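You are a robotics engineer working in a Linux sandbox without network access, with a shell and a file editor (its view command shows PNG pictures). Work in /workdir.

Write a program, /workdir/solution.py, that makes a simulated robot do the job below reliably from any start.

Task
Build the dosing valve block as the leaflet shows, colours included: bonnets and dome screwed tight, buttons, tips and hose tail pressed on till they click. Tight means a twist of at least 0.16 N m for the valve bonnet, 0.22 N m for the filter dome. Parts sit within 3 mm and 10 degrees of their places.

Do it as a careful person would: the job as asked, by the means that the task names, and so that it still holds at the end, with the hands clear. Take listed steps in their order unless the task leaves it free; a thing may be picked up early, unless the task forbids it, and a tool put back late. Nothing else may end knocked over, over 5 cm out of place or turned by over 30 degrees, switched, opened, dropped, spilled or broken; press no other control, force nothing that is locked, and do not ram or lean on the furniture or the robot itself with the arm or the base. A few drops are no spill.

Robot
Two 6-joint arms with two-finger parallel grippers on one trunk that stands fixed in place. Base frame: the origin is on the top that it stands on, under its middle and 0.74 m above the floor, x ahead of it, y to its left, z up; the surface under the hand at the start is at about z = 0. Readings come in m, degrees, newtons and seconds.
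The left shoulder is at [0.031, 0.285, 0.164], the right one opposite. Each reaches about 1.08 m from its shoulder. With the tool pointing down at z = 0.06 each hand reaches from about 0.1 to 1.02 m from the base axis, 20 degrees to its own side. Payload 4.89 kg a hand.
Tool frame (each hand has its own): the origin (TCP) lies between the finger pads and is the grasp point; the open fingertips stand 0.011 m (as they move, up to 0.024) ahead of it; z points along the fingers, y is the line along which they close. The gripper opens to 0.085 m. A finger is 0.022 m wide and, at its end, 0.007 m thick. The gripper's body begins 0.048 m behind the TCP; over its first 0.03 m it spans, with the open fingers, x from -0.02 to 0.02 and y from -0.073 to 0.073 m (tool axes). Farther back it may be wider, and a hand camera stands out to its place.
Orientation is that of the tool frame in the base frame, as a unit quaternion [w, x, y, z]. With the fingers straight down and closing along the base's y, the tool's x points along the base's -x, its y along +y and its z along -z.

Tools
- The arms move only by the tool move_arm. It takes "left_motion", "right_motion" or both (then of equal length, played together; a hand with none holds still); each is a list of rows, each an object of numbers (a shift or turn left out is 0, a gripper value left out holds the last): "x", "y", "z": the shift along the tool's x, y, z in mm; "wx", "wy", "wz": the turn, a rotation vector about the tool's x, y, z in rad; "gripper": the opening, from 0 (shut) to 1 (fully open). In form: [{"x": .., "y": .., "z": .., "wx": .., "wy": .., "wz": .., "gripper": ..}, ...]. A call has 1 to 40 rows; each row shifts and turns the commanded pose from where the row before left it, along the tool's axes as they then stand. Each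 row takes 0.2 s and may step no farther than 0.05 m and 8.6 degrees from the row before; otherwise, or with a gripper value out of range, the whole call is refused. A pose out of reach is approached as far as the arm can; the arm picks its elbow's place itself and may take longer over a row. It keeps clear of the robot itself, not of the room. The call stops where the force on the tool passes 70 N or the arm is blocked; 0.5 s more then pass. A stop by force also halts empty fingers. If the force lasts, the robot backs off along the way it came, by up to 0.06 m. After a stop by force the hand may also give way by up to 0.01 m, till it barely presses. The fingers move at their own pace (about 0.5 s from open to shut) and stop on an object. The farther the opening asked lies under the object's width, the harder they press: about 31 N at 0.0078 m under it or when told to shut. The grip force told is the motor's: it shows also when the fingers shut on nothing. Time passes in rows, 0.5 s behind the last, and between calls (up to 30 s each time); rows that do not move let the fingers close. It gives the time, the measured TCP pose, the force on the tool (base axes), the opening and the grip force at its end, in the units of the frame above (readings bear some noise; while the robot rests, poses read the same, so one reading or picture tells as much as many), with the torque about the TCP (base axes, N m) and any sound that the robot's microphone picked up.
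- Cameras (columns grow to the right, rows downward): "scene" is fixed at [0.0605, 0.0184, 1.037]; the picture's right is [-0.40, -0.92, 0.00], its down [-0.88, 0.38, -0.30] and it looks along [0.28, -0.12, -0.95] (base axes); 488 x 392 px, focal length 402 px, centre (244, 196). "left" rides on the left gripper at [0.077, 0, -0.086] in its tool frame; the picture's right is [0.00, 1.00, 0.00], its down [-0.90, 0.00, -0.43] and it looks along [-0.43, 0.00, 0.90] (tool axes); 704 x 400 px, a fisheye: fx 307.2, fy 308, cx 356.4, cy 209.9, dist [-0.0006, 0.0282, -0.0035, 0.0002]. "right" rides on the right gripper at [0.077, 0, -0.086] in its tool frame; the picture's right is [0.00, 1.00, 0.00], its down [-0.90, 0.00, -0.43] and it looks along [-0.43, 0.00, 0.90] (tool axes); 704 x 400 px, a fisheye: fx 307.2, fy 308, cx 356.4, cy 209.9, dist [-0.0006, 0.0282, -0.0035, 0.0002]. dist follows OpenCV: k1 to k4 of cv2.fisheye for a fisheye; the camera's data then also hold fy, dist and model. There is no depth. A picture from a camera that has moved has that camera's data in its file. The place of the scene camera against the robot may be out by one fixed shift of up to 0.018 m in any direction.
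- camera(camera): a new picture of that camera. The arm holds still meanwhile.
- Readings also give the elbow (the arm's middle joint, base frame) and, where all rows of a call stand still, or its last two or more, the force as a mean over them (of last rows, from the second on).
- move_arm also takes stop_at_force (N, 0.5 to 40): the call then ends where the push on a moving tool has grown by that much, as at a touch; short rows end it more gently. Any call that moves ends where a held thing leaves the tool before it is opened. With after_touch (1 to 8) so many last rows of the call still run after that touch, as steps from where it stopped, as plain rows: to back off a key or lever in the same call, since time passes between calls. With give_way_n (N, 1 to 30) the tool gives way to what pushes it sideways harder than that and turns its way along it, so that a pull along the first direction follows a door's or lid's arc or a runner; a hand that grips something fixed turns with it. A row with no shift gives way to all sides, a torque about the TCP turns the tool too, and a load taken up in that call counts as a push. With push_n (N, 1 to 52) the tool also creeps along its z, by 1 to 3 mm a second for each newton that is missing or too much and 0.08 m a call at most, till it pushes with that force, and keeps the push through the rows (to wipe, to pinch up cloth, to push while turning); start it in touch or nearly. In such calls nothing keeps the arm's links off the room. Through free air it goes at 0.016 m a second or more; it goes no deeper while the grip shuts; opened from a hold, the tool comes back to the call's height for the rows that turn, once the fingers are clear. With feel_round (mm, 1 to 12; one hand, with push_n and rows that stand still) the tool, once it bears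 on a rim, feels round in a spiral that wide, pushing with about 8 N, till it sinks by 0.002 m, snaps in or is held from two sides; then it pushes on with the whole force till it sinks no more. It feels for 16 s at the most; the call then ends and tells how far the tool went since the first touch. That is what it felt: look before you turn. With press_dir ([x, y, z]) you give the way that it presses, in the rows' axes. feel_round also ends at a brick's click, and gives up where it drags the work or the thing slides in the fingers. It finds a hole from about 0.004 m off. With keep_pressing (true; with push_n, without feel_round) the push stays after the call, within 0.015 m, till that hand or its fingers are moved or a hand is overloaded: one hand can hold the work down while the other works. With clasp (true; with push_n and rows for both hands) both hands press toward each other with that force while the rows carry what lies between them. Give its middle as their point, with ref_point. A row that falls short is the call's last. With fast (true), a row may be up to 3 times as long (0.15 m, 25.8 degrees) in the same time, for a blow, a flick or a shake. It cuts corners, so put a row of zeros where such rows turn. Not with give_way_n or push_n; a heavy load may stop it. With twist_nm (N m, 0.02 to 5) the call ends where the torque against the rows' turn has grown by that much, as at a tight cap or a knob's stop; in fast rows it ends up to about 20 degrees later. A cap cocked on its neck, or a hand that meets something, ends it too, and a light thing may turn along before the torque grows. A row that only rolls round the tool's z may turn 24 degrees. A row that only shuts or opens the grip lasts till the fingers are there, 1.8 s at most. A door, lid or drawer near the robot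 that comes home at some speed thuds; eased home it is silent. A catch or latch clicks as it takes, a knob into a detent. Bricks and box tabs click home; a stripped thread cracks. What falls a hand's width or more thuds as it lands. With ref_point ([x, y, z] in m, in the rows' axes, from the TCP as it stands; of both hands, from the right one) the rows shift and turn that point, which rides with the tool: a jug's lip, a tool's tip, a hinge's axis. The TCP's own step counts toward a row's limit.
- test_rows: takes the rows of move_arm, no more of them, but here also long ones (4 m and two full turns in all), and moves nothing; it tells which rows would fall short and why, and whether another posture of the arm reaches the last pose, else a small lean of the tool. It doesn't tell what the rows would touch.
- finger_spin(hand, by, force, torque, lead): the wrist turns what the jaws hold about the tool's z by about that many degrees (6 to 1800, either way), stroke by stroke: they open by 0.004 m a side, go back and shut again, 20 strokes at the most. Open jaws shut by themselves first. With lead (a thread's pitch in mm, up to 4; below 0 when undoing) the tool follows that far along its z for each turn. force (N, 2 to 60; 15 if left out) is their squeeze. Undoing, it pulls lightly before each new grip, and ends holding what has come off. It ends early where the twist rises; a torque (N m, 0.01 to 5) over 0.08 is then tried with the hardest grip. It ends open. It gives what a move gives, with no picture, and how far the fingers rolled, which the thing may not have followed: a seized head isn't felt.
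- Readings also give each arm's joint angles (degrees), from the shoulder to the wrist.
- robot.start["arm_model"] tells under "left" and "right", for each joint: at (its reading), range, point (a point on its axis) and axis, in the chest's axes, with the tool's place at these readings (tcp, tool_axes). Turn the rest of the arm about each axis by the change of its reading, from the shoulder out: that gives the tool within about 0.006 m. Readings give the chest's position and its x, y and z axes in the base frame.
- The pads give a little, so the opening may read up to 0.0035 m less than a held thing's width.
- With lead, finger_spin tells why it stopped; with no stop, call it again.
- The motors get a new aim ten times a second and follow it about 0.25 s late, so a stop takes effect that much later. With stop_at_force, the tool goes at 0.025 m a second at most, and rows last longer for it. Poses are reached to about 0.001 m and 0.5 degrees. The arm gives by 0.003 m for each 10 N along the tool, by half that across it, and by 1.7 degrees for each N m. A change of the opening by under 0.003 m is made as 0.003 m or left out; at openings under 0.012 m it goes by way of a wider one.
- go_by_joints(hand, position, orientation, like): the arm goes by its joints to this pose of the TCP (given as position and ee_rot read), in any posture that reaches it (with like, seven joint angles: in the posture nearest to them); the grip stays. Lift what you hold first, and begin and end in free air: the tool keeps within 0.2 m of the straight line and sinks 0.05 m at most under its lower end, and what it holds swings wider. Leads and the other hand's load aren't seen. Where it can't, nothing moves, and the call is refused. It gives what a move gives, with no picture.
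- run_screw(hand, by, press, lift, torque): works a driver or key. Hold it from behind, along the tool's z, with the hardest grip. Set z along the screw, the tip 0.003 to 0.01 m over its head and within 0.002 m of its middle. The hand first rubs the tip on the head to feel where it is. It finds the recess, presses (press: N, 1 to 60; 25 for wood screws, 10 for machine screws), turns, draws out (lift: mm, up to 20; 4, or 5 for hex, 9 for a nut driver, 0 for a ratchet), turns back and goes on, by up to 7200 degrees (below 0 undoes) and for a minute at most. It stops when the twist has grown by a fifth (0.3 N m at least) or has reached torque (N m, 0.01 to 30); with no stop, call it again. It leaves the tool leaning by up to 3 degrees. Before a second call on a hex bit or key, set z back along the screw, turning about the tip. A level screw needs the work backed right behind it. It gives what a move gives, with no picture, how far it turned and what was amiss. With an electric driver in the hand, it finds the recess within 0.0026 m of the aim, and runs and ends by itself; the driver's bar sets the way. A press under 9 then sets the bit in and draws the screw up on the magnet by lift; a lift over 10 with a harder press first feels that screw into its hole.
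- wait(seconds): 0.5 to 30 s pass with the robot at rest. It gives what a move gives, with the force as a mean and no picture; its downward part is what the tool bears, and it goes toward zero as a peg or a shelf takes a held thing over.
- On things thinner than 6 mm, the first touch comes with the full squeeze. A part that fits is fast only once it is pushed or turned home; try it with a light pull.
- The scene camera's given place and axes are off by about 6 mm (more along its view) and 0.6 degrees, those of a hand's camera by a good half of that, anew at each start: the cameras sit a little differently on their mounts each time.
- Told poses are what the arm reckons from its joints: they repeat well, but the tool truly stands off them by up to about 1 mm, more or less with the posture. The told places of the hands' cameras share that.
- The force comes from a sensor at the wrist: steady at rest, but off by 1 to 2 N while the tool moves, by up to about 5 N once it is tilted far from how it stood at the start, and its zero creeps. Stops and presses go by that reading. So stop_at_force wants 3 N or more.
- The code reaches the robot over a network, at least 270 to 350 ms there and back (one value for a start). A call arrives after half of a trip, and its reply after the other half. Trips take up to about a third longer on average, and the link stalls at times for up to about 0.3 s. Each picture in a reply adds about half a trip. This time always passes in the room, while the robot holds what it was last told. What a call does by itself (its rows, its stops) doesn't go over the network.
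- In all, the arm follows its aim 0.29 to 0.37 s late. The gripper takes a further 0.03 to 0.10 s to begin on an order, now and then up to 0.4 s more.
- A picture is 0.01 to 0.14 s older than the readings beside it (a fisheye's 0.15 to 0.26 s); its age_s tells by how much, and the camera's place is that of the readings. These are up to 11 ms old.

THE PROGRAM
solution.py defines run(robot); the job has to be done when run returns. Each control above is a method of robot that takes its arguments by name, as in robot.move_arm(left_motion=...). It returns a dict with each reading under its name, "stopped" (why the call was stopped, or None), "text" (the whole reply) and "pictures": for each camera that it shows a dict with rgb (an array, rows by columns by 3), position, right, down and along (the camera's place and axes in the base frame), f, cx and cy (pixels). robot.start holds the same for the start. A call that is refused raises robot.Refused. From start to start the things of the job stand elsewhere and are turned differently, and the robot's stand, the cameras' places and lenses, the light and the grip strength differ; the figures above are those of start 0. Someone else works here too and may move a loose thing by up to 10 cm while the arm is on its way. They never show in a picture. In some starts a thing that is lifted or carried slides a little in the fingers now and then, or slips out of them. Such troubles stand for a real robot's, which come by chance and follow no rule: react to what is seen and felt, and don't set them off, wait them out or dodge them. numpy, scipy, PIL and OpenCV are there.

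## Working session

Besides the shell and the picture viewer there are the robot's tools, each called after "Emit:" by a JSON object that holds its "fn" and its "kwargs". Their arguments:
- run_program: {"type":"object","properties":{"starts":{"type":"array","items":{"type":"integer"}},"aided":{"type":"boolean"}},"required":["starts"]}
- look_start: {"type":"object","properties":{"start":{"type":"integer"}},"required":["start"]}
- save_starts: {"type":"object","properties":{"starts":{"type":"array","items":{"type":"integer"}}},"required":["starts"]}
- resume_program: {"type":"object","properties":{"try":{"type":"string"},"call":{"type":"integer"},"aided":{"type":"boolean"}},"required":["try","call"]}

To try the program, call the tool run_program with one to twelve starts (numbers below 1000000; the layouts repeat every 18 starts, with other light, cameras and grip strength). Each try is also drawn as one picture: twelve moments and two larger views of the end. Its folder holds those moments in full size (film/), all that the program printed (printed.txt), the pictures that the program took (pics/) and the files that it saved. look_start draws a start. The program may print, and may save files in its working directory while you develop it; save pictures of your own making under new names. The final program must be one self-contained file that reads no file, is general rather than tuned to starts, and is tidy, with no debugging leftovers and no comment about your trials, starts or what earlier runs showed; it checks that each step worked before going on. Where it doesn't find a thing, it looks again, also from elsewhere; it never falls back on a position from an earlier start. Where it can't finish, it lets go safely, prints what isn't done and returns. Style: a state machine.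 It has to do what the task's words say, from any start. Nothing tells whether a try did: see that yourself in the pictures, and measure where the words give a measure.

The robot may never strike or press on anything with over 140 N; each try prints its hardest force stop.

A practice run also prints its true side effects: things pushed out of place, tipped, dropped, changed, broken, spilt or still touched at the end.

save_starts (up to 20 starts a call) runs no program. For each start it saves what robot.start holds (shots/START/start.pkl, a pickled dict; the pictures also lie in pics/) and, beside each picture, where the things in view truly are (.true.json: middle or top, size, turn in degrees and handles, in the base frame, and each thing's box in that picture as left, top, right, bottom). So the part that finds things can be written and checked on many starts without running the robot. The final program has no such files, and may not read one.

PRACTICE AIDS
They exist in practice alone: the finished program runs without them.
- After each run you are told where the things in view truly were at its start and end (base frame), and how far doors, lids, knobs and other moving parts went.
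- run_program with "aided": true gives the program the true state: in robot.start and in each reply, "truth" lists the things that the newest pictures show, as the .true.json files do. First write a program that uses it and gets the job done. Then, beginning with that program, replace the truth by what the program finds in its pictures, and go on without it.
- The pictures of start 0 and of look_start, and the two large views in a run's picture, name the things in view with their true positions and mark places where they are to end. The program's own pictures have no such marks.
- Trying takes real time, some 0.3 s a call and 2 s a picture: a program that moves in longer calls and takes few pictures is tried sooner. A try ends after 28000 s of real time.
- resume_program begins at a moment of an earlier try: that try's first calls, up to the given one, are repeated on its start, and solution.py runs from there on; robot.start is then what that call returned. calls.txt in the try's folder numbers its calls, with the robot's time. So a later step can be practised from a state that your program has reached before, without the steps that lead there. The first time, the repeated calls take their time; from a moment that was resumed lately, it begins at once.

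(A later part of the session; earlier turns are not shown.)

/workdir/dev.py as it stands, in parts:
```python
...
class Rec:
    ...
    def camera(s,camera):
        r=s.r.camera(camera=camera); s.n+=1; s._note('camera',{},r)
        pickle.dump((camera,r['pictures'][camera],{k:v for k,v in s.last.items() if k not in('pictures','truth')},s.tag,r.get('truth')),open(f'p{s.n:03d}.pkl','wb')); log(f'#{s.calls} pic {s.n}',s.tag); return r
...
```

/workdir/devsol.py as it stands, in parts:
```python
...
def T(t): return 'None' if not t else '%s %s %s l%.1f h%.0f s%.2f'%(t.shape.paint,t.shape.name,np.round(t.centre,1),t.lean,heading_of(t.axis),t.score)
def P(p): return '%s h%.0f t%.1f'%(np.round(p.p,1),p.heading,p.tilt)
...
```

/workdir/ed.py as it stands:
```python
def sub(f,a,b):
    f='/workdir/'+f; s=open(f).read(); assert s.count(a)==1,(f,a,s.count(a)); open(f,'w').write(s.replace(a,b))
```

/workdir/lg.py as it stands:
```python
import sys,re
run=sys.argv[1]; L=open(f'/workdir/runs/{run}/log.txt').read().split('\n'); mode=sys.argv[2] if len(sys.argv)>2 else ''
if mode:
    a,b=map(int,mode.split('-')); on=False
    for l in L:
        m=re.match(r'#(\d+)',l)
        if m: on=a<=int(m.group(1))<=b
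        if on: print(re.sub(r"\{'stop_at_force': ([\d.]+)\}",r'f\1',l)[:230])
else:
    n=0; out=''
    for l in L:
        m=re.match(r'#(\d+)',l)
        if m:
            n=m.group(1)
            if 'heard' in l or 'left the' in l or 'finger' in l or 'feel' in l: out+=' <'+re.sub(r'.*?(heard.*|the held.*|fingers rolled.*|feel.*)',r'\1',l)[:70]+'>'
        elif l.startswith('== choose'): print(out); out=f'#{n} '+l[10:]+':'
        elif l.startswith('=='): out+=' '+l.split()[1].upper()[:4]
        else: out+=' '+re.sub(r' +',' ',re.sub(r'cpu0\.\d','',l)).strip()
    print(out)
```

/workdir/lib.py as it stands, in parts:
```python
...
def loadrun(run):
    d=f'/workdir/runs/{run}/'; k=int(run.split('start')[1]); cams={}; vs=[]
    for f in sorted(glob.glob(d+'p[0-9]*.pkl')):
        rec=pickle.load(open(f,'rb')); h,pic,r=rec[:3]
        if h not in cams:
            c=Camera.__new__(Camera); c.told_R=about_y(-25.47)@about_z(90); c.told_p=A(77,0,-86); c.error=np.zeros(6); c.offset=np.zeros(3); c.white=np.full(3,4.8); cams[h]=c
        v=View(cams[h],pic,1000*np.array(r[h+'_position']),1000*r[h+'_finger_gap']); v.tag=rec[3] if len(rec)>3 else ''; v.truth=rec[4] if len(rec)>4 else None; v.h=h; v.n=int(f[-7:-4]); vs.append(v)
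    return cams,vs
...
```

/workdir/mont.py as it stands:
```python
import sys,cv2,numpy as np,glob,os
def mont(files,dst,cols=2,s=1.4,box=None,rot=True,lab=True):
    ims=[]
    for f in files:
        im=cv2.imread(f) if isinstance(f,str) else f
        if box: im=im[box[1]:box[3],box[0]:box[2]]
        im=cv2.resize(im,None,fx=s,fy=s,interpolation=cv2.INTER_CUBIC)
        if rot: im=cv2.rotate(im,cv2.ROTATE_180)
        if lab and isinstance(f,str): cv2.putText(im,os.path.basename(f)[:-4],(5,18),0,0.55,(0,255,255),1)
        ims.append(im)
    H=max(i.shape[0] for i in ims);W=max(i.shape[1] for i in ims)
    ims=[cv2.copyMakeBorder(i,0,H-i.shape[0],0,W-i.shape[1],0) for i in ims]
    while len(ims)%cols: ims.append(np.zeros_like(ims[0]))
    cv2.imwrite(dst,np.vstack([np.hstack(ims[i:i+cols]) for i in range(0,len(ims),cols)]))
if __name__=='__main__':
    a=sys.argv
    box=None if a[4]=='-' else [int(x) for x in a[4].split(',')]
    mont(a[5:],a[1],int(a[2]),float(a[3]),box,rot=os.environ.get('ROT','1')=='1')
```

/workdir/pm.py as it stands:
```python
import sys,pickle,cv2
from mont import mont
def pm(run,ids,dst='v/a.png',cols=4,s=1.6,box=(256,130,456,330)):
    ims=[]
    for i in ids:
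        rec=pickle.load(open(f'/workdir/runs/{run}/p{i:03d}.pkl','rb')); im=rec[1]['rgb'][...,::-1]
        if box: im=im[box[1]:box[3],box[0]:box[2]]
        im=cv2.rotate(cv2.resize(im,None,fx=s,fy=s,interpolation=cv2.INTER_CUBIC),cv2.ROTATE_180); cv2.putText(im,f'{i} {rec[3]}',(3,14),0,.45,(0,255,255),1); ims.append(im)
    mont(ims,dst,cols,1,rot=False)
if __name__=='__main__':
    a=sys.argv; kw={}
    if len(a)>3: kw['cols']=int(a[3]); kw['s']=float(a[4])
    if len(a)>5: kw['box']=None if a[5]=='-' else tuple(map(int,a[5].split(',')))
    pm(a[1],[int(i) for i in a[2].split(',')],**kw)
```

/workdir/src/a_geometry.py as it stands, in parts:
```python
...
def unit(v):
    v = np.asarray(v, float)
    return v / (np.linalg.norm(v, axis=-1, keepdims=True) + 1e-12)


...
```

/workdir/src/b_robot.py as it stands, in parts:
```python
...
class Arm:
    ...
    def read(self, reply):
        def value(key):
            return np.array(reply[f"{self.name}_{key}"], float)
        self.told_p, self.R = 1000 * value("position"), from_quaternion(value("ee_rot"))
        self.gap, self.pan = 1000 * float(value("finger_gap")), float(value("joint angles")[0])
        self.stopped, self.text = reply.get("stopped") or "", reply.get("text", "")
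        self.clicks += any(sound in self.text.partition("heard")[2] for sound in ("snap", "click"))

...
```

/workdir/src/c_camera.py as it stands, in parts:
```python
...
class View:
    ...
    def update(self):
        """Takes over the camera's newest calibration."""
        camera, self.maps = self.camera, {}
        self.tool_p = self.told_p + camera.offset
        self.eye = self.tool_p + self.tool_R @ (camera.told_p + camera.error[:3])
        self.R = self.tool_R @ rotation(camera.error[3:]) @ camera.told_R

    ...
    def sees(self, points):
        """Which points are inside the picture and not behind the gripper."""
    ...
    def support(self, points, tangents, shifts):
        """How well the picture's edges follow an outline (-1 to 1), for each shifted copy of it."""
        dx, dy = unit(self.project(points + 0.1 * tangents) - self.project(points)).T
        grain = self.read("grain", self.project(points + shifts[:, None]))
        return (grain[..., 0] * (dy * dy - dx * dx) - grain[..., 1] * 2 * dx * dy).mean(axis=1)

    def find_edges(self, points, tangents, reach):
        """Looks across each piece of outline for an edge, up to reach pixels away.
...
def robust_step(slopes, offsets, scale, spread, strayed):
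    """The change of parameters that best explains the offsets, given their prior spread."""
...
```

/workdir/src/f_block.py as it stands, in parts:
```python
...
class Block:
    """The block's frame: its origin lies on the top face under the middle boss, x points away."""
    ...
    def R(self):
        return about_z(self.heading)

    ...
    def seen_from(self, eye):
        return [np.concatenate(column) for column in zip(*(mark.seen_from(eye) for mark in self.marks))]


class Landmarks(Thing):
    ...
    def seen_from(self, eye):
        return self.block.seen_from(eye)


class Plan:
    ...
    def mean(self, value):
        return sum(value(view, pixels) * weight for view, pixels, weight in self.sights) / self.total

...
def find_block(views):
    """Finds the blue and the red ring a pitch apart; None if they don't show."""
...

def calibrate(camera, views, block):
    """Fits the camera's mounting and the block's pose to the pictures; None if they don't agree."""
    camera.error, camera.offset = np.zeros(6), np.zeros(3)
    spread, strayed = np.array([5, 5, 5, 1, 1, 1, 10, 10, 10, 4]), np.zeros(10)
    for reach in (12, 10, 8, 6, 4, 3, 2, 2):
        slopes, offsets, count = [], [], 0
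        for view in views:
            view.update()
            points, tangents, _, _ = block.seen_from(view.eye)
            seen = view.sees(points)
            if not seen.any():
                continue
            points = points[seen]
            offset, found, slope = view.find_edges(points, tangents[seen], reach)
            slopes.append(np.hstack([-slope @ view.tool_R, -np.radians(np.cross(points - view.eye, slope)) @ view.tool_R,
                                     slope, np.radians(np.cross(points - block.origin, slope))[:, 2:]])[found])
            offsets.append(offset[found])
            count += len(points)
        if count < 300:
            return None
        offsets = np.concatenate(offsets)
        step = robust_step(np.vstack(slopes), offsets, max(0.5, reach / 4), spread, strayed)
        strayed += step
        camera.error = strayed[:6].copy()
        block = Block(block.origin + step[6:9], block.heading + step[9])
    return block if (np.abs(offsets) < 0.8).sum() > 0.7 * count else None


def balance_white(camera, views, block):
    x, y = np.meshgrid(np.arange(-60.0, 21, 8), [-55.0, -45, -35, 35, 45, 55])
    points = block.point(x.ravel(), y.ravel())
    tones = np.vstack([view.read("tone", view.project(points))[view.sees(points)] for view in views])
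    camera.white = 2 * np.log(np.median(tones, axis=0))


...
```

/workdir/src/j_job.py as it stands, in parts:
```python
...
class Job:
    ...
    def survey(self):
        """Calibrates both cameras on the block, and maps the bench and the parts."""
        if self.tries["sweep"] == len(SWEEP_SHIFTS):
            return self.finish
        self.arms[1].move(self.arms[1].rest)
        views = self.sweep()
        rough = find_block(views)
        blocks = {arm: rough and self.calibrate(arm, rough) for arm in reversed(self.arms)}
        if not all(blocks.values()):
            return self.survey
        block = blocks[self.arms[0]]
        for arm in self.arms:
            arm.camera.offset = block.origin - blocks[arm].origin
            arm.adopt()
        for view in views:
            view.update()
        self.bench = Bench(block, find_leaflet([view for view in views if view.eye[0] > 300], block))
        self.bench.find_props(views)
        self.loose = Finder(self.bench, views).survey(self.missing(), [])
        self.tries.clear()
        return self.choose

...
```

```bash
cd /workdir; export OMP_NUM_THREADS=1; cat > e1.py <<'E'
from ed import sub
s=open('src/f_block.py').read()
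a=s.index('def calibrate('); b=s.index('def balance_white')
s=s[:a]+'''def sight_marks(view, block):
    """Where the block's marks show, by a wide search: points, their offsets in pixels, and the slopes of these."""
    grid = np.mgrid[-18:18.1, -18:18.1].reshape(2, -1).T
    for mark in block.marks:
        points, tangents, _, _ = mark.seen_from(view.eye)
        seen, ray = view.sees(points), mark.centre - view.eye
        if seen.mean() > 0.6:
            across = unit([np.cross(ray, view.R[:, 0]), np.cross(ray, np.cross(ray, view.R[:, 0]))])
            best = grid[view.support(points[seen], tangents[seen], grid @ across).argmax()]
            scale = view.focal[0] / np.linalg.norm(ray)
            yield np.array([mark.centre] * 2), scale * best, scale * across, 2


def sight_edges(view, block, reach):
    """The same for the edges that lie near the marks' outlines, with the number of points that were tried."""
    points, tangents, _, _ = block.seen_from(view.eye)
    seen = view.sees(points)
    if seen.any():
        offsets, found, slopes = view.find_edges(points[seen], tangents[seen], reach)
        yield points[seen][found], offsets[found], slopes[found], seen.sum()


def calibrate(camera, views, block):
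    """Fits the camera's mounting and the block's pose to the pictures; None if they don't agree."""
    camera.error, camera.offset = np.zeros(6), np.zeros(3)
    spread, strayed = np.array([5, 5, 5, 1, 1, 1, 10, 10, 10, 4]), np.zeros(10)
    for reach in (None, None, 5, 4, 3, 2, 2):
        slopes, offsets, count = [], [], 0
        for view in views:
            view.update()
            for points, offset, slope, tried in sight_edges(view, block, reach) if reach else sight_marks(view, block):
                turns = [np.radians(np.cross(points - pivot, slope)) for pivot in (view.eye, block.origin)]
                slopes.append(np.hstack([-slope @ view.tool_R, -turns[0] @ view.tool_R, slope, turns[1][:, 2:]]))
                offsets.append(offset)
                count += tried
        if count < 16:
            return None
        offsets = np.concatenate(offsets)
        step = robust_step(np.vstack(slopes), offsets, reach / 4 if reach else 3, spread, strayed)
        strayed += step
        camera.error = strayed[:6].copy()
        block = Block(block.origin + step[6:9], block.heading + step[9])
    return block if (np.abs(offsets) < 0.8).sum() > 0.82 * count else None


'''+s[b:]
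open('src/f_block.py','w').write(s)
E
python e1.py; cat > t38.py <<'E'
from lib import *
def ev(cam,views,block):
    n=c=0
    for v in views:
        v.update(); P,T,_,_=block.seen_from(v.eye); s=v.sees(P)
        if s.any(): o,f,_=v.find_edges(P[s],T[s],2); n+=(f&(abs(o)<.8)).sum(); c+=s.sum()
    return n/c
rng=np.random.default_rng(0)
for run in sys.argv[1:]:
    cams,vs=loadrun(run); vs=vs[:22]; b0=find_block(vs[:12]); out=''
    for h,ids in(('left',range(13,18)),('right',range(18,23))):
        V=[v for v in vs if v.n in ids]; t0=time.time(); b=calibrate(cams[h],V,b0); e0=cams[h].error.copy(); dt=time.time()-t0
        if not b: out+=' NONE'; continue
        out+=' %s %s %.2f'%(e0,np.round(b.origin-b0.origin,0),ev(cams[h],V,b)); bad=0; p0=cams[h].told_p.copy()
        for k in range(5):
            cams[h].told_p=p0+rng.normal(0,2.5,3); c=calibrate(cams[h],V,Block(b.origin+rng.normal(0,4,3)*[1,1,.2],b.heading+rng.normal(0,1.5)))
            if not c: bad+=1
            elif np.linalg.norm(c.origin-b.origin)>.8: bad+=10
        out+=' bad%d'%bad
    print(run,out,'%.1fs'%dt,flush=True)
E
python t38.py 012_start{13,4,5,6,7,8,10} > /tmp/a.txt & python t38.py 012_start{11,12,14,15,16} 009_start{2,3,9} > /tmp/b.txt; wait; cat /tmp/a.txt /tmp/b.txt
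```

```text
012_start13  [-2.06 -3.72  1.39  0.35 -0.03 -0.48] [-1.  7. -0.] 0.95 bad0 [ 1.36  4.32 -0.83 -0.51 -0.32 -0.32] [-0.  7.  0.] 0.99 bad0 0.5s
012_start4  [-1.11 -2.16 -0.7   0.18 -0.    0.17] [-1. -1.  1.] 0.98 bad0 [ 2.91 -0.21 -1.67 -0.13 -0.31  0.54] [-1. -1. -0.] 0.95 bad0 0.7s
012_start5  [ 3.01  2.91 -7.1  -0.05  0.04 -0.13] [-2. -2. -0.] 0.96 bad0 [ 0.6  -2.24 -1.42 -0.15  0.14 -0.04] [-1. -2. -0.] 0.99 bad0 0.7s
012_start6  [-4.86  0.47  4.46  0.16  0.11  0.31] [ 2.  4. -0.] 0.98 bad0 [-2.19  2.78 -1.13 -0.12  0.15  0.17] [2. 4. 0.] 0.96 bad0 0.4s
012_start7  [-2.22  1.48 -0.03 -0.15  0.08 -0.33] [ 0. -2.  0.] 0.97 bad0 [ 0.91 -2.15 -1.86  0.14  0.07  0.19] [ 0. -2.  0.] 0.86 bad0 0.6s
012_start8  [ 0.09  1.32 -1.79 -0.21  0.21  0.01] [0. 2. 0.] 0.99 bad0 [ 0.77 -2.19 -3.77 -0.34 -0.01  0.04] [-0.  2.  1.] 0.99 bad0 0.6s
012_start10  [-4.08  1.13 -3.71  0.1   0.03  0.34] [ 2. -1.  1.] 0.88 bad0 [ 3.15 -3.07 -7.56  0.31  0.43 -0.16] [ 2. -1. -0.] 0.97 bad0 0.6s
012_start11  [-2.03  1.6   6.42  0.19  0.13 -0.06] [-1.  1. -0.] 0.99 bad0 [ 1.69 -0.86 -3.43 -0.18  0.04  0.11] [-0.  1.  0.] 0.95 bad0 0.5s
012_start12  [-2.29 -0.61  6.09 -0.09 -0.2   0.1 ] [5. 1. 0.] 1.00 bad0 [-5.94  1.02  5.25  0.05 -0.49 -0.03] [6. 1. 0.] 0.99 bad0 0.7s
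012_start14  [-1.51 -0.49 -1.03  0.08  0.03 -0.08] [2. 1. 0.] 0.98 bad0 [-0.53  2.37 -6.51  0.04 -0.08  0.  ] [2. 1. 0.] 0.99 bad0 0.5s
012_start15  [ 6.18  0.94 -3.42  0.3   0.25 -0.2 ] [-1. -2.  0.] 0.97 bad0 [-1.    0.02  7.36 -0.06 -0.17  0.05] [-1. -2.  0.] 0.96 bad0 0.6s
012_start16  [-1.27  0.69  5.28  0.05  0.27  0.05] [2. 4. 0.] 0.97 bad0 [-2.56  1.58  1.4  -0.21  0.25 -0.3 ] [2. 4. 1.] 0.96 bad0 0.6s
009_start2  [-0.47 -2.72  3.42  0.32  0.05  0.42] [ 2.  1. -0.] 0.99 bad0 [-2.53  1.36  0.    0.11  0.31 -0.15] [ 2.  1. -0.] 0.91 bad0 0.7s
009_start3  [ 2.22  4.14 -1.    0.23 -0.01 -0.01] [-4.  1.  1.] 0.95 bad0 [ 5.18 -0.37 -5.25  0.05  0.04 -0.19] [-4.  1. -0.] 0.87 bad0 0.7s
009_start9  [ 0.51 -0.62 -0.23 -0.12  0.19 -0.11] [-1.  4.  0.] 0.99 bad0 [-0.27  2.07  1.76 -0.34  0.42  0.1 ] [-1.  3. -0.] 0.97 bad0 0.7s
```

```bash
cd /workdir; cat > e1.py <<'E'
from ed import sub
sub('src/f_block.py','> 0.82 * count','> 0.7 * count')
sub('src/j_job.py','''        if not all(blocks.values()):
            return self.survey
        block = blocks[self.arms[0]]
''','''        block, other = (blocks[arm] for arm in self.arms)
        if not (block and other and np.linalg.norm(block.origin - other.origin) < 3.5):
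            return self.survey
''')
E
python e1.py; python lg.py 012_start4 560-640 | grep -v ' pic ' | cut -c1-200 | sed -n '8,200p'
```

```text
#567 3083/1451s move_a r [374.1 -84.9 109.3] F [ 0.8 -0.4  2.6] Tz 0.01 g 0.0/28 f4.5 stopped in row 12 (right hand): TOUCH 
#568 3094/1453s move_a r [375.4 -83.8 107.9] F [-1.  -0.1 31.2] Tz 0.01 g 0.0/24 {'push_n': 32}  
#569 3100/1455s move_a r [373.8 -85.2 124.8] F [ 0.9 -0.9  0.6] Tz -0.01 g 0.0/27   
== check purple tip (right) {'insert': 1, 'press': 1}
#571 3104/1458s move_a r [362.2 -85.2 105.9] F [ 0.3 -1.4  1.4] Tz 0.10 g 84.8/0   
    in_place purple tip (right) None cpu0.0
== check purple tip (right) {'insert': 1, 'press': 1, 'check': 1, 'setback': 1}
#574 3109/1460s move_a r [362.2 -85.3 105.8] F [ 0.2 -1.2  1.2] Tz 0.09 g 84.8/0   
#577 3114/1464s move_a r [363.2 -80.  105. ] F [-0.7 -1.7  1.9] Tz 0.09 g 84.8/0   
#580 3121/1468s move_a r [363.7 -91.5 105.4] F [ 1.  -1.1 -0.1] Tz 0.09 g 84.8/0   
    in_place purple tip (right) [-0.1  0.7  5.4] lean 2.1 s0.35 snug 0.28 cpu0.1
== press purple tip (right) {'insert': 1, 'press': 1, 'check': 2, 'setback': 2}
#583 3129/1472s move_a r [373.9 -85.6 129.6] F [ 0.5 -0.7  0.9] Tz 0.01 g 0.0/24   
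#584 3134/1475s move_a r [373.5 -85.4 109.8] F [ 0.8 -0.5  2.2] Tz 0.01 g 0.0/25 f4.5 stopped in row 11 (right hand): TOUCH 
#585 3148/1478s move_a r [376.1 -83.5 107.7] F [-1.1 -0.6 39.7] Tz 0.01 g 0.0/24 {'push_n': 40}  
#586 3153/1480s move_a r [373.7 -85.6 122.2] F [ 0.9 -0.6  1. ] Tz -0.02 g 0.0/25   
== check purple tip (right) {'insert': 1, 'press': 2, 'check': 2, 'setback': 2}
#588 3157/1483s move_a r [362.1 -85.3 105.8] F [ 0.7 -1.6  1.1] Tz 0.11 g 84.8/0   
#591 3162/1486s move_a r [363.4 -79.5 104.9] F [-0.3 -1.4  2. ] Tz 0.06 g 84.8/0   
#594 3168/1490s move_a r [363.9 -91.8 105.9] F [ 1.3 -1.3 -0.5] Tz 0.11 g 84.8/0   
    in_place purple tip (right) [-0.   0.7  5.7] lean 1.0 s0.39 snug 0.32 cpu0.1
== press purple tip (right) {'insert': 1, 'press': 2, 'check': 3, 'setback': 3}
#597 3176/1494s move_a r [373.6 -85.5 129.5] F [ 0.9 -0.6  1.2] Tz 0.00 g 0.0/27   
#598 3181/1498s move_a r [373.7 -85.5 109.9] F [ 0.9 -0.6  2.7] Tz 0.01 g 0.0/27 f4.5 stopped in row 11 (right hand): TOUCH 
#599 3194/1500s move_a r [376.7 -83.3 107.4] F [-1.7 -0.2 46.4] Tz 0.02 g 0.0/24 {'push_n': 48}  
#600 3203/1502s move_a r [373.7 -84.5 118.7] F [ 0.7 -0.4  0.9] Tz -0.02 g 0.0/28   
== check purple tip (right) {'insert': 1, 'press': 3, 'check': 3, 'setback': 3}
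#602 3208/1506s move_a r [362.2 -86.1 105.5] F [ 0.9 -1.5  1.6] Tz 0.10 g 84.8/0   
#605 3213/1509s move_a r [363.5 -80.  105. ] F [ 0.  -1.6  2.4] Tz 0.06 g 84.8/0   
#608 3220/1513s move_a r [363.3 -91.3 105.2] F [ 1.6 -1.2 -0.4] Tz 0.10 g 84.8/0   
    in_place purple tip (right) [-0.1  0.6  5.6] lean 0.5 s0.30 snug 0.26 cpu0.1
== plan purple tip (right) {'insert': 1, 'press': 3, 'check': 4, 'setback': 4}
     right [373.5 -84.9  93.6] h15 t0.0 open 25 > [373.7 -85.5  94.5] h0 t0.4  cpu0.1
== approach purple tip (right) {'insert': 1, 'press': 3, 'check': 4, 'setback': 4}
#611 3226/1517s move_a r [373.6 -84.9 138.1] F [ 0.9 -0.6  1. ] Tz 0.00 g 25.2/0   
    follow purple tip [374.4 -83.5  71.7] l0.5 h-139 s1.09 d[0.9 1.5 0. ] snug 0.38 cpu0.0
== pick purple tip (right) {'insert': 1, 'press': 3, 'check': 4, 'setback': 4}
#614 3234/1522s move_a r [374.9 -83.6  93.7] F [ 1.4 -0.5  1.8] Tz 0.01 g 25.2/0 f4.5  
#615 3238/1524s move_a r [374.9 -83.6  93.8] F [ 1.6 -0.7  2. ] Tz 0.01 g 14.0/34   
#616 3242/1526s move_a r [374.3 -83.5 138.5] F [ 1.  -0.8  0.6] Tz -0.02 g 14.0/33   
== carry purple tip (right) {'insert': 1, 'press': 3, 'check': 4, 'setback': 4}
#618 3247/1528s move_a r [373.8 -85.8 119.9] F [ 1.3 -0.6  1.6] Tz 0.01 g 14.0/34   
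== aim purple tip (right) {'insert': 1, 'press': 3, 'check': 4, 'setback': 4}
    in_hand tip d[-0.   0.2  0. ] turn[0.  0.1 0. ] s0.68 snug 0.39 cpu0.0
    block_now [424.91   5.18  42.64] 0.24 snug 0.69 cpu0.0
== insert purple tip (right) {'insert': 1, 'press': 3, 'check': 4, 'setback': 4}
#620 3256/1532s move_a r [374.1 -84.8 101.9] F [ 1.9 -0.3  1.7] Tz 0.02 g 14.0/34 f4.5  
#621 3264/1534s move_a r [374.3 -84.9  94.3] F [2.5 0.3 2.3] Tz 0.00 g 14.0/34 f4.5 stopped in row 6 (right hand): TOUCH 
#622 3274/1537s move_a r [374.6 -84.9  93. ] F [1.9 0.7 2.7] Tz 0.00 g 14.0/34 f15 stopped in row 9 (right hand): TOUCH 
#623 3277/1538s move_a r [373.3 -85.8  93. ] F [ 1.4 -0.5  1.6] Tz 0.00 g 21.6/0   
#624 3281/1541s move_a r [373.9 -85.8 142.7] F [ 1.1 -0.2  1.1] Tz -0.02 g 21.6/0   
== press purple tip (right) {'insert': 2, 'press': 3, 'check': 4, 'setback': 4}
#626 3284/1543s move_a r [373.1 -85.  129.8] F [ 1.3 -0.6  1.6] Tz 0.01 g 0.0/27   
#627 3290/1546s move_a r [373.4 -84.8 109.4] F [ 1.3 -0.1  2.7] Tz 0.01 g 0.0/24 f4.5 stopped in row 12 (right hand): TOUCH 
Traceback (most recent call last):
  File "solution.py", line 35, in run
    sb=job.tries['setback']; t0=time.process_time(); state=state()
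                                                           ~~~~~^^
  File "SRC", line 1895, in press
  File "SRC", line 324, in push
  File "SRC", line 291, in play
  File "/workdir/dev.py", line 28, in g
    r=f(**kw); s._note(name,kw,r); return r
Refused: 56 is not a number from 1 to 52
```

```bash
cd /workdir; python lg.py 012_start4 553-567 | cut -c1-200; grep -n "pic .* 17 " runs/012_start4/log.txt | tail -14 | tr '\n' ' '; grep -n "TIPS\|NOZZLES" -A4 src/e_parts.py | head -30; for s in 11 15 10; do echo == $s; grep -A60 '== insert purple' runs/012_start$s/log.txt | grep -E "TOUCH|push_n|in_place|== (ins|press)|heard" | cut -c1-190 | head -24; done
```

```text
#553 pic 113 17 approach
    follow purple tip [ 225.4 -207.    16.1] l89.9 h150 s0.91 d[ 0.3 -0.4  0. ] snug 0.59 cpu0.0
== pick purple tip (right) 
#554 2999/1420s move_a r [ 212.5 -199.4   34.9] F [-0.5 -1.8  3. ] Tz 0.17 g 25.2/0 f4.5  
#555 3004/1422s move_a r [ 212.4 -199.4   34.9] F [-0.8 -1.5  3.5] Tz 0.17 g 13.6/34   
#556 3009/1424s move_a r [ 212.2 -199.9   80.1] F [-0.6 -1.3  2.1] Tz 0.09 g 13.6/34   
== carry purple tip (right) 
#558 3025/1432s move_a r [354.4 -85.6 111.5] F [ 0.1 -2.3  1.2] Tz 0.27 g 13.6/34   
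== aim purple tip (right) 
#559 pic 114 17 aim
    in_hand tip d[-0.7 -0.  -0.2] turn[ 0.1 -0.1 -0.1] s0.63 snug 0.52 cpu0.0
    block_now [425.2    4.68  42.64] 0.25 snug 0.58 cpu0.0
== insert purple tip (right) 
#560 3042/1435s move_a r [354.9 -85.7  93.6] F [ 0.  -2.   1.4] Tz 0.23 g 13.6/34 f4.5  
#561 3051/1437s move_a r [354.5 -85.7  87.2] F [ 0.4 -2.3  0.7] Tz 0.27 g 13.6/34 f4.5 stopped in row 6 (right hand): TOUCH 
#562 3063/1440s move_a r [354.5 -85.7  84.7] F [ 0.9 -1.9  2.9] Tz 0.24 g 13.6/34 f15 stopped in row 9 (right hand): TOUCH 
#563 3069/1441s move_a r [354.5 -85.6  84.8] F [ 0.4 -2.2  1.2] Tz 0.25 g 21.6/0   
#564 3071/1444s move_a r [354.6 -85.4 134.6] F [ 0.4 -2.1  0.2] Tz 0.22 g 21.6/0   
== press purple tip (right) {'insert': 1}
#566 3077/1447s move_a r [373.7 -85.1 130.1] F [ 0.6 -0.5  1.7] Tz -0.01 g 0.0/27   
#567 3083/1451s move_a r [374.1 -84.9 109.3] F [ 0.8 -0.4  2.6] Tz 0.01 g 0.0/28 f4.5 stopped in row 12 (right hand): TOUCH 
733:#553 pic 113 17 approach 742:#559 pic 114 17 aim 758:#572 pic 115 17 check 762:#575 pic 116 17 check 764:#578 pic 117 17 check 766:#581 pic 118 17 check 775:#589 pic 119 17 check 777:#592 pic 120 17 check 779:#595 pic 121 17 check 788:#603 pic 122 17 check 790:#606 pic 123 17 check 792:#609 pic 124 17 check 798:#613 pic 125 17 approach 807:#619 pic 126 17 aim 48:NOZZLES = {paint: nozzle(paint) for paint in ("white", "black")}
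49:TIPS = {paint: tip(paint) for paint in ("yellow", "purple")}
50-SHAPES = [GASKET, SEAT, FILTER, SPRING, DOME, BONNET, TAIL,
51:          *STEMS.values(), *BUTTONS.values(), *NOZZLES.values(), *TIPS.values()]
== 11
== insert purple tip (right) {'setback': 3}
#676 3537/1729s move_a r [ 355.1 -180.3   84.8] F [ 1.1 -1.2 -0.9] Tz 0.12 g 13.5/39 {'stop_at_force': 4.5} stopped in row 6 (right hand): TOUCH 
#677 3546/1731s move_a r [ 355.2 -180.    83.3] F [ 1.1 -0.8 -0.3] Tz 0.15 g 13.5/40 {'stop_at_force': 15} stopped in row 8 (right hand): TOUCH 
== press purple tip (right) {'setback': 3, 'insert': 1}
#682 3563/1742s move_a r [ 374.1 -185.6  110.5] F [-0.2 -0.4 -0.3] Tz 0.00 g 0.0/32 {'stop_at_force': 4.5} stopped in row 11 (right hand): TOUCH 
#683 3573/1745s move_a r [ 375.8 -185.3  108.5] F [-1.5  0.3 30.2] Tz 0.01 g 0.0/30 {'push_n': 32}  
    in_place purple tip (right) [-0.   0.2  5.1] lean 0.3 s1.04 snug 0.47 cpu0.0
    in_place purple tip (right) [0.2 0.  5. ] lean 2.4 s0.82 snug 0.35 cpu0.1
== press purple tip (right) {'setback': 5, 'insert': 1, 'press': 1, 'check': 2}
#699 3604/1767s move_a r [ 373.8 -185.6  110.1] F [-0.4  0.1  0.7] Tz 0.00 g 0.0/29 {'stop_at_force': 4.5} stopped in row 11 (right hand): TOUCH 
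#700 3614/1769s move_a r [ 376.7 -185.5  108.5] F [-3.2 -0.8 41.1] Tz 0.00 g 0.0/30 {'push_n': 40}  
    in_place purple tip (right) [0.2 0.6 5.6] lean 2.2 s0.80 snug 0.29 cpu0.1
== press purple tip (right) {'setback': 6, 'insert': 1, 'press': 2, 'check': 3}
#713 3646/1789s move_a r [ 373.6 -185.8  110.5] F [-0.8 -0.8  0.7] Tz -0.01 g 0.0/30 {'stop_at_force': 4.5} stopped in row 12 (right hand): TOUCH 
#714 3656/1792s move_a r [ 377.  -184.1  108.7] F [-2.  -0.7 47. ] Tz -0.02 g 0.0/30 {'push_n': 48}  
    in_place purple tip (right) [0.2 0.3 6.7] lean 2.6 s0.69 snug 0.29 cpu0.1
== insert purple tip (right) {'setback': 7, 'insert': 1, 'press': 3, 'check': 4}
#736 3716/1825s move_a r [ 371.9 -186.    95.2] F [-0.1 -0.2 -0.2] Tz 0.02 g 14.0/40 {'stop_at_force': 4.5} stopped in row 5 (right hand): TOUCH 
#737 3727/1828s move_a r [ 372.2 -185.5   92.8] F [-0.4 -0.1 -0.8] Tz 0.00 g 14.0/40 {'stop_at_force': 15} stopped in row 9 (right hand): TOUCH heard: snap
    in_place purple tip (right) [ 0.3 -0.5  0. ] lean 3.0 s1.20 snug 0.41 cpu0.1
== 15
== insert purple tip (right) {'setback': 2, 'search': 1}
#567 3245/1401s move_a r [ 354.4 -180.3   87.4] F [ 1.  -0.1 -0.5] Tz 0.05 g 13.6/31 {'stop_at_force': 4.5} stopped in row 6 (right hand): TOUCH 
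#568 3256/1404s move_a r [ 353.8 -180.1   84.4] F [1.4 0.2 1.1] Tz 0.04 g 13.6/30 {'stop_at_force': 15} stopped in row 9 (right hand): TOUCH 
== press purple tip (right) {'setback': 2, 'search': 1, 'insert': 1}
#573 3276/1414s move_a r [ 374.5 -185.7  110.2] F [-0.1  0.1  1.9] Tz 0.01 g 0.0/21 {'stop_at_force': 4.5} stopped in row 11 (right hand): TOUCH 
#574 3288/1417s move_a r [ 376.1 -184.9  108.3] F [-0.4  0.6 31.7] Tz -0.01 g 0.0/21 {'push_n': 32}  
    in_place purple tip (right) [ 0.  -0.2  4.1] lean 2.2 s1.00 snug 0.46 cpu0.0
    in_place purple tip (right) [ 0.3 -0.3  3.8] lean 3.4 s1.10 snug 0.46 cpu0.1
== press purple tip (right) {'setback': 4, 'search': 1, 'insert': 1, 'press': 1, 'check': 2}
#590 3330/1439s move_a r [ 374.  -185.3  110.1] F [-0.5  0.5  2. ] Tz 0.02 g 0.0/21 {'stop_at_force': 4.5} stopped in row 12 (right hand): TOUCH 
#591 3342/1442s move_a r [ 376.6 -184.7  108.3] F [-0.6  1.2 40. ] Tz 0.00 g 0.0/21 {'push_n': 40}  
    in_place purple tip (right) [ 0.3 -0.4  3.9] lean 3.2 s1.07 snug 0.42 cpu0.1
== press purple tip (right) {'setback': 5, 'search': 1, 'insert': 1, 'press': 2, 'check': 3}
#604 3381/1461s move_a r [ 374.1 -185.6  110.2] F [0.  0.6 2.1] Tz 0.02 g 0.0/21 {'stop_at_force': 4.5} stopped in row 11 (right hand): TOUCH 
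#605 3393/1464s move_a r [ 377.5 -184.4  107.9] F [-0.1  0.1 47.3] Tz -0.01 g 0.0/21 {'push_n': 48}  
    in_place purple tip (right) [ 0.4 -0.4  3.7] lean 3.8 s1.09 snug 0.43 cpu0.1
== insert purple tip (right) {'setback': 6, 'search': 1, 'insert': 1, 'press': 3, 'check': 4}
#627 3468/1496s move_a r [ 371.8 -185.9   93.1] F [0.1 0.1 1.9] Tz 0.01 g 14.4/30 {'stop_at_force': 4.5} stopped in row 7 (right hand): TOUCH 
#628 3485/1499s move_a r [ 372.5 -185.    87.4] F [0.8 0.7 2.8] Tz 0.01 g 14.0/30 {'stop_at_force': 15} stopped in row 12 (right hand): TOUCH heard: snap
    in_place purple tip (right) [-0.1  0.4 -1. ] lean 0.7 s1.29 snug 0.45 cpu0.1
== 10
== insert purple tip (right) 
#549 2982/1392s move_a r [354.8 -84.9  86.6] F [ 1.8 -1.4  0. ] Tz 0.15 g 14.0/34 {'stop_at_force': 4.5} stopped in row 5 (right hand): TOUCH 
#550 2991/1393s move_a r [354.7 -84.8  86.6] F [ 1.9 -0.9  0.3] Tz 0.10 g 14.0/34 {'stop_at_force': 8} stopped in row 4 (right hand): TOUCH 
#551 3081/1412s move_a r [355.6 -83.5  83.2] F [-1.  -1.5  7.2] Tz 0.17 g 14.0/33 {'push_n': 9, 'feel_round': 3, 'press_dir': [0.6314003485402448, -0.0030992582988631414, 0.7754508330346619]
#552 3092/1414s move_a r [355.6 -83.9  83. ] F [ 1.  -1.9  0.8] Tz 0.14 g 14.0/34 {'stop_at_force': 15} stopped in row 7 (right hand): TOUCH 
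== press purple tip (right) {'insert': 1}
#558 3118/1428s move_a r [372.6 -85.3  84.7] F [-6.2 -4.6 30.5] Tz -0.02 g 0.0/24 {'push_n': 32}  
    in_place purple tip (right) None cpu0.0
    in_place purple tip (right) None cpu0.1
    in_place black nozzle (right) [ 0.2  0.5 -0.3] lean 2.0 s1.10 snug 0.53 cpu0.1
== inspect purple tip (right) {'insert': 1, 'press': 1, 'check': 2, 'setback': 2, 'search': 1}
== insert purple tip (right) {'insert': 1, 'press': 1, 'check': 2, 'setback': 2, 'search': 1}
#624 3352/1563s move_a r [353.  -85.5  89. ] F [ 1.5 -1.6 -0.2] Tz 0.19 g 13.7/34 {'stop_at_force': 4.5} stopped in row 6 (right hand): TOUCH 
#625 3368/1566s move_a r [352.2 -85.1  82. ] F [ 1.8 -1.4 -0.2] Tz 0.22 g 13.7/34 {'stop_at_force': 15} stopped in row 13 (right hand): TOUCH heard: snap
    in_place purple tip (right) [-0.2  0.  -0.9] lean 1.3 s1.08 snug 0.42 cpu0.1
```

```bash
cd /workdir; cat src/e_parts.py | sed -n 1,47p; python pm.py 012_start4 114,115,117,118,125,126 3 2.4 256,150,456,330
```

```text
def stem(paint):
    return Shape("stem", paint, [
        (0, 0, paint), (2.8, 0, paint), (3.9, 1.6, paint), (3.9, 17, paint), (7, 24, paint), (9.8, 24, paint),
        (9.8, 29, paint), (3.9, 29, paint), (3.9, 70.3, paint), (2.8, 72, paint), (0, 72, None)])


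def button(paint):
    return Shape("button", paint, [
        (0, 8, None), (4.5, 8, ""), (4.5, 0, paint), (12.9, 0, paint), (12.9, 11, paint), (9.6, 14.6, paint),
        (0, 15, None)])


def nozzle(paint):
    return Shape("nozzle", paint, [
        (0, 0, paint), (5.8, 0, paint), (7, 2, paint), (7, 17, paint), (10.9, 17, paint), (10.9, 35, paint),
        (3.7, 35, "dark"), (3.7, 25, None), (0, 25, None)])


def tip(paint):
    return Shape("tip", paint, [
        (0, 0, paint), (2.4, 0, paint), (3.3, 1.6, paint), (3.3, 10.2, paint), (6.7, 10.2, paint),
        (6.7, 21.8, paint), (3.6, 21.8, paint), (2.7, 30, paint), (0, 30, None)], par=0.5)


GASKET = Shape("gasket", "orange", [
    (16.2, 2.5, "orange"), (16.2, 0, "orange"), (21.3, 0, "orange"), (21.3, 5, "orange"),
    (16.2, 5, "orange"), (16.2, 2.5, None)])
SEAT = Shape("seat", "green", [
    (0, 6.5, None), (4.2, 6.5, ""), (4.2, 0, "green"), (10, 0, "green"), (10.9, 1.5, "green"), (10.9, 14, "green"),
    (4.2, 14, ""), (4.2, 7.5, None), (0, 7.5, None)])
FILTER = Shape("filter", "teal", [
    (0, 0, "teal"), (8.7, 0, "teal"), (10, 1.5, "teal"), (10, 6, "grey"), (10, 36, "teal"), (10, 41, "teal"),
    (9.3, 42, "teal"), (0, 42, None)])
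SPRING = Shape("spring", "steel", [(0, 0, "steel"), (7.1, 0, "steel"), (7.1, 20, "steel"), (0, 20, None)], par=0.4)
DOME = Shape("dome", "black", [
    (0, 0, ""), (21, 0, "black"), (21, 8, ""), (19.3, 11, ""), (19.3, 56, ""), (0, 56, None)], par=0.55)
BONNET = Shape("bonnet", "white", [
    (0, 40, None), (16, 40, ""), (16, 0, "white"), (19.7, 0, "white"), (19.7, 48.5, ""), (18.7, 52, "white"),
    (4.2, 52, "dark"), (4.2, 44, None), (0, 44, None)])
TAIL = Shape("hose tail", "brass", [
    (0, 0, "brass"), (4.5, 0, "brass"), (5.5, 2, "brass"), (5.5, 11, "brass"), (9.7, 11, "brass"),
    (9.7, 21, "brass"), (5.8, 21, "brass"), (5.8, 40, "brass"), (5.1, 42, "brass"), (0, 42, None)], par=0.5)
AREA = Shape("area", None, [(0, 0, None), (110, 0, None), (110, 2, None), (0, 2, None)])   # of the table, to be looked at
STEMS = {paint: stem(paint) for paint in ("blue", "red")}
BUTTONS = {paint: button(paint) for paint in ("blue", "red")}
```

View /workdir/v/a.png

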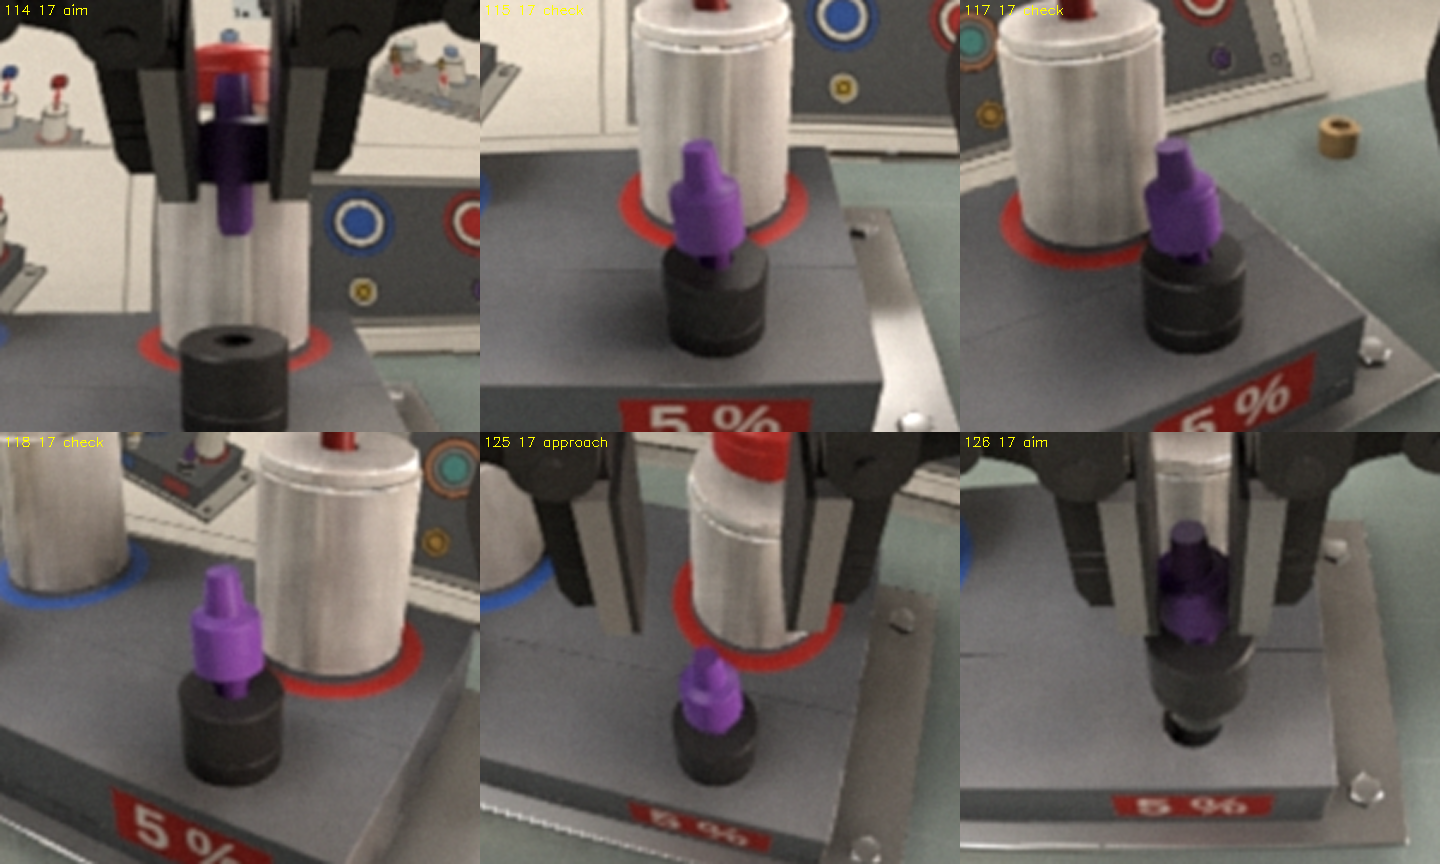

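```bash
cd /workdir; cat snap.py; for s in 4 11 15 5 7 12; do echo "== $s"; grep -B1 -A14 '== insert purple' runs/012_start$s/log.txt | grep -E "TOUCH|push_n|in_place|== (ins|press)|heard" | cut -c1-150 | head -5; done; head -3 runs/012_start4/calls.txt; sed -n 558,562p runs/012_start4/calls.txt | cut -c1-200
```

```text
import io,pickle,os
_ALL=SHAPES+[AREA]; _G=globals(); _seen={}
def freeze(job):
    class Pk(pickle.Pickler):
        def persistent_id(s,o):
            if isinstance(o,Shape): return ('shape',_ALL.index(o))
            if isinstance(o,Step): return ('step',STEPS.index(o))
            if isinstance(o,type) and _G.get(o.__name__) is o and o.__name__!='Counter': return ('cls',o.__name__)
            if type(o).__name__=='Rec': return ('robot',)
            if isinstance(o,np.ndarray) and o.size>20000:
                if id(o) not in _seen: _seen[id(o)]=(os.path.abspath(f'big{len(_seen)}.npy'),o); np.save(_seen[id(o)][0],o)
                return ('big',_seen[id(o)][0])
    b=io.BytesIO(); Pk(b).dump(job); return b.getvalue()
def thaw(data,robot=None):
    class Un(pickle.Unpickler):
        def persistent_load(s,p):
            return _ALL[p[1]] if p[0]=='shape' else STEPS[p[1]] if p[0]=='step' else _G[p[1]] if p[0]=='cls' else robot if p[0]=='robot' else np.load(p[1])
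    return Un(io.BytesIO(data)).load()
def restore(run,calls,robot=None,which=0):
    f=open(f'/workdir/runs/{run}/states.pk','rb'); S=[]
    while True:
        try: s=pickle.load(f)
        except EOFError: break
        if s['calls']==calls: S.append(s)
    s=S[which]; return thaw(s['job'],robot),s['state'],s['calls']
== 4
== insert purple tip (right) 
#561 3051/1437s move_a r [354.5 -85.7  87.2] F [ 0.4 -2.3  0.7] Tz 0.27 g 13.6/34 {'stop_at_force': 4.5} stopped in row 6 (right hand): TOUCH 
#562 3063/1440s move_a r [354.5 -85.7  84.7] F [ 0.9 -1.9  2.9] Tz 0.24 g 13.6/34 {'stop_at_force': 15} stopped in row 9 (right hand): TOUCH 
== press purple tip (right) {'insert': 1}
#567 3083/1451s move_a r [374.1 -84.9 109.3] F [ 0.8 -0.4  2.6] Tz 0.01 g 0.0/28 {'stop_at_force': 4.5} stopped in row 12 (right hand): TOUCH 
== 11
== insert purple tip (right) {'setback': 3}
#676 3537/1729s move_a r [ 355.1 -180.3   84.8] F [ 1.1 -1.2 -0.9] Tz 0.12 g 13.5/39 {'stop_at_force': 4.5} stopped in row 6 (right hand): TOUCH 
#677 3546/1731s move_a r [ 355.2 -180.    83.3] F [ 1.1 -0.8 -0.3] Tz 0.15 g 13.5/40 {'stop_at_force': 15} stopped in row 8 (right hand): TOUCH 
== press purple tip (right) {'setback': 3, 'insert': 1}
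#682 3563/1742s move_a r [ 374.1 -185.6  110.5] F [-0.2 -0.4 -0.3] Tz 0.00 g 0.0/32 {'stop_at_force': 4.5} stopped in row 11 (right hand): TOUCH 
== 15
== insert purple tip (right) {'setback': 2, 'search': 1}
#567 3245/1401s move_a r [ 354.4 -180.3   87.4] F [ 1.  -0.1 -0.5] Tz 0.05 g 13.6/31 {'stop_at_force': 4.5} stopped in row 6 (right hand): TOUCH 
#568 3256/1404s move_a r [ 353.8 -180.1   84.4] F [1.4 0.2 1.1] Tz 0.04 g 13.6/30 {'stop_at_force': 15} stopped in row 9 (right hand): TOUCH 
== press purple tip (right) {'setback': 2, 'search': 1, 'insert': 1}
#573 3276/1414s move_a r [ 374.5 -185.7  110.2] F [-0.1  0.1  1.9] Tz 0.01 g 0.0/21 {'stop_at_force': 4.5} stopped in row 11 (right hand): TOUCH 
== 5
== insert purple tip (right) 
#566 3012/1410s move_a r [ 353.4 -180.    84.2] F [0.5 0.  0.5] Tz -0.01 g 13.7/34 {'stop_at_force': 4.5} stopped in row 6 (right hand): TOUCH 
#567 3022/1412s move_a r [ 353.2 -179.7   82.1] F [1.5 0.4 3.2] Tz -0.03 g 13.7/34 {'stop_at_force': 15} stopped in row 8 (right hand): TOUCH 
== press purple tip (right) {'insert': 1}
#572 3040/1422s move_a r [ 374.  -185.   109.8] F [0.3 0.2 1.4] Tz 0.00 g 0.0/24 {'stop_at_force': 4.5} stopped in row 11 (right hand): TOUCH 
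== 7
== insert purple tip (right) {'setback': 4}
#569 3083/1468s move_a r [ 306.  -185.5   85.7] F [-0.2  3.3  0.5] Tz -0.23 g 13.6/36 {'stop_at_force': 4.5} stopped in row 6 (right hand): TOUCH head
#570 3093/1470s move_a r [ 306.1 -185.2   83.3] F [-0.2  3.4  1.9] Tz -0.21 g 13.6/36 {'stop_at_force': 15} stopped in row 9 (right hand): TOUCH head 
== press purple tip (right) {'setback': 4, 'insert': 1}
#575 3110/1481s move_a r [ 322.6 -185.5  109.9] F [-0.1  2.3  1.2] Tz -0.01 g 0.0/26 {'stop_at_force': 4.5} stopped in row 12 (right hand): TOUCH head
== 12
== insert purple tip (right) 
#491 2815/1298s move_a r [ 353.4 -186.3   87. ] F [-0.8 -1.7  1.3] Tz 0.19 g 14.1/31 {'stop_at_force': 4.5} stopped in row 5 (right hand): TOUCH 
#492 2824/1299s move_a r [ 353.3 -186.2   87. ] F [-0.5 -1.8  1.4] Tz 0.19 g 13.7/31 {'stop_at_force': 8} stopped in row 4 (right hand): TOUCH 
#493 2919/1317s move_a r [ 354.5 -184.5   82.3] F [-3.6 -8.2  9.7] Tz 0.04 g 13.7/31 {'push_n': 9, 'feel_round': 3, 'press_dir': [0.563497915004638, -
#494 2931/1319s move_a r [ 354.5 -184.3   82.1] F [-0.9 -5.   2.3] Tz 0.09 g 13.7/31 {'stop_at_force': 15} stopped in row 8 (right hand): TOUCH 
1 2.1 s move_arm
2 4.8 s move_arm
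3 5.2 s camera
558 1431.5 s move_arm
559 1431.8 s camera
560 1435.0 s move_arm
561 1437.0 s move_arm
562 1439.6 s move_arm
```

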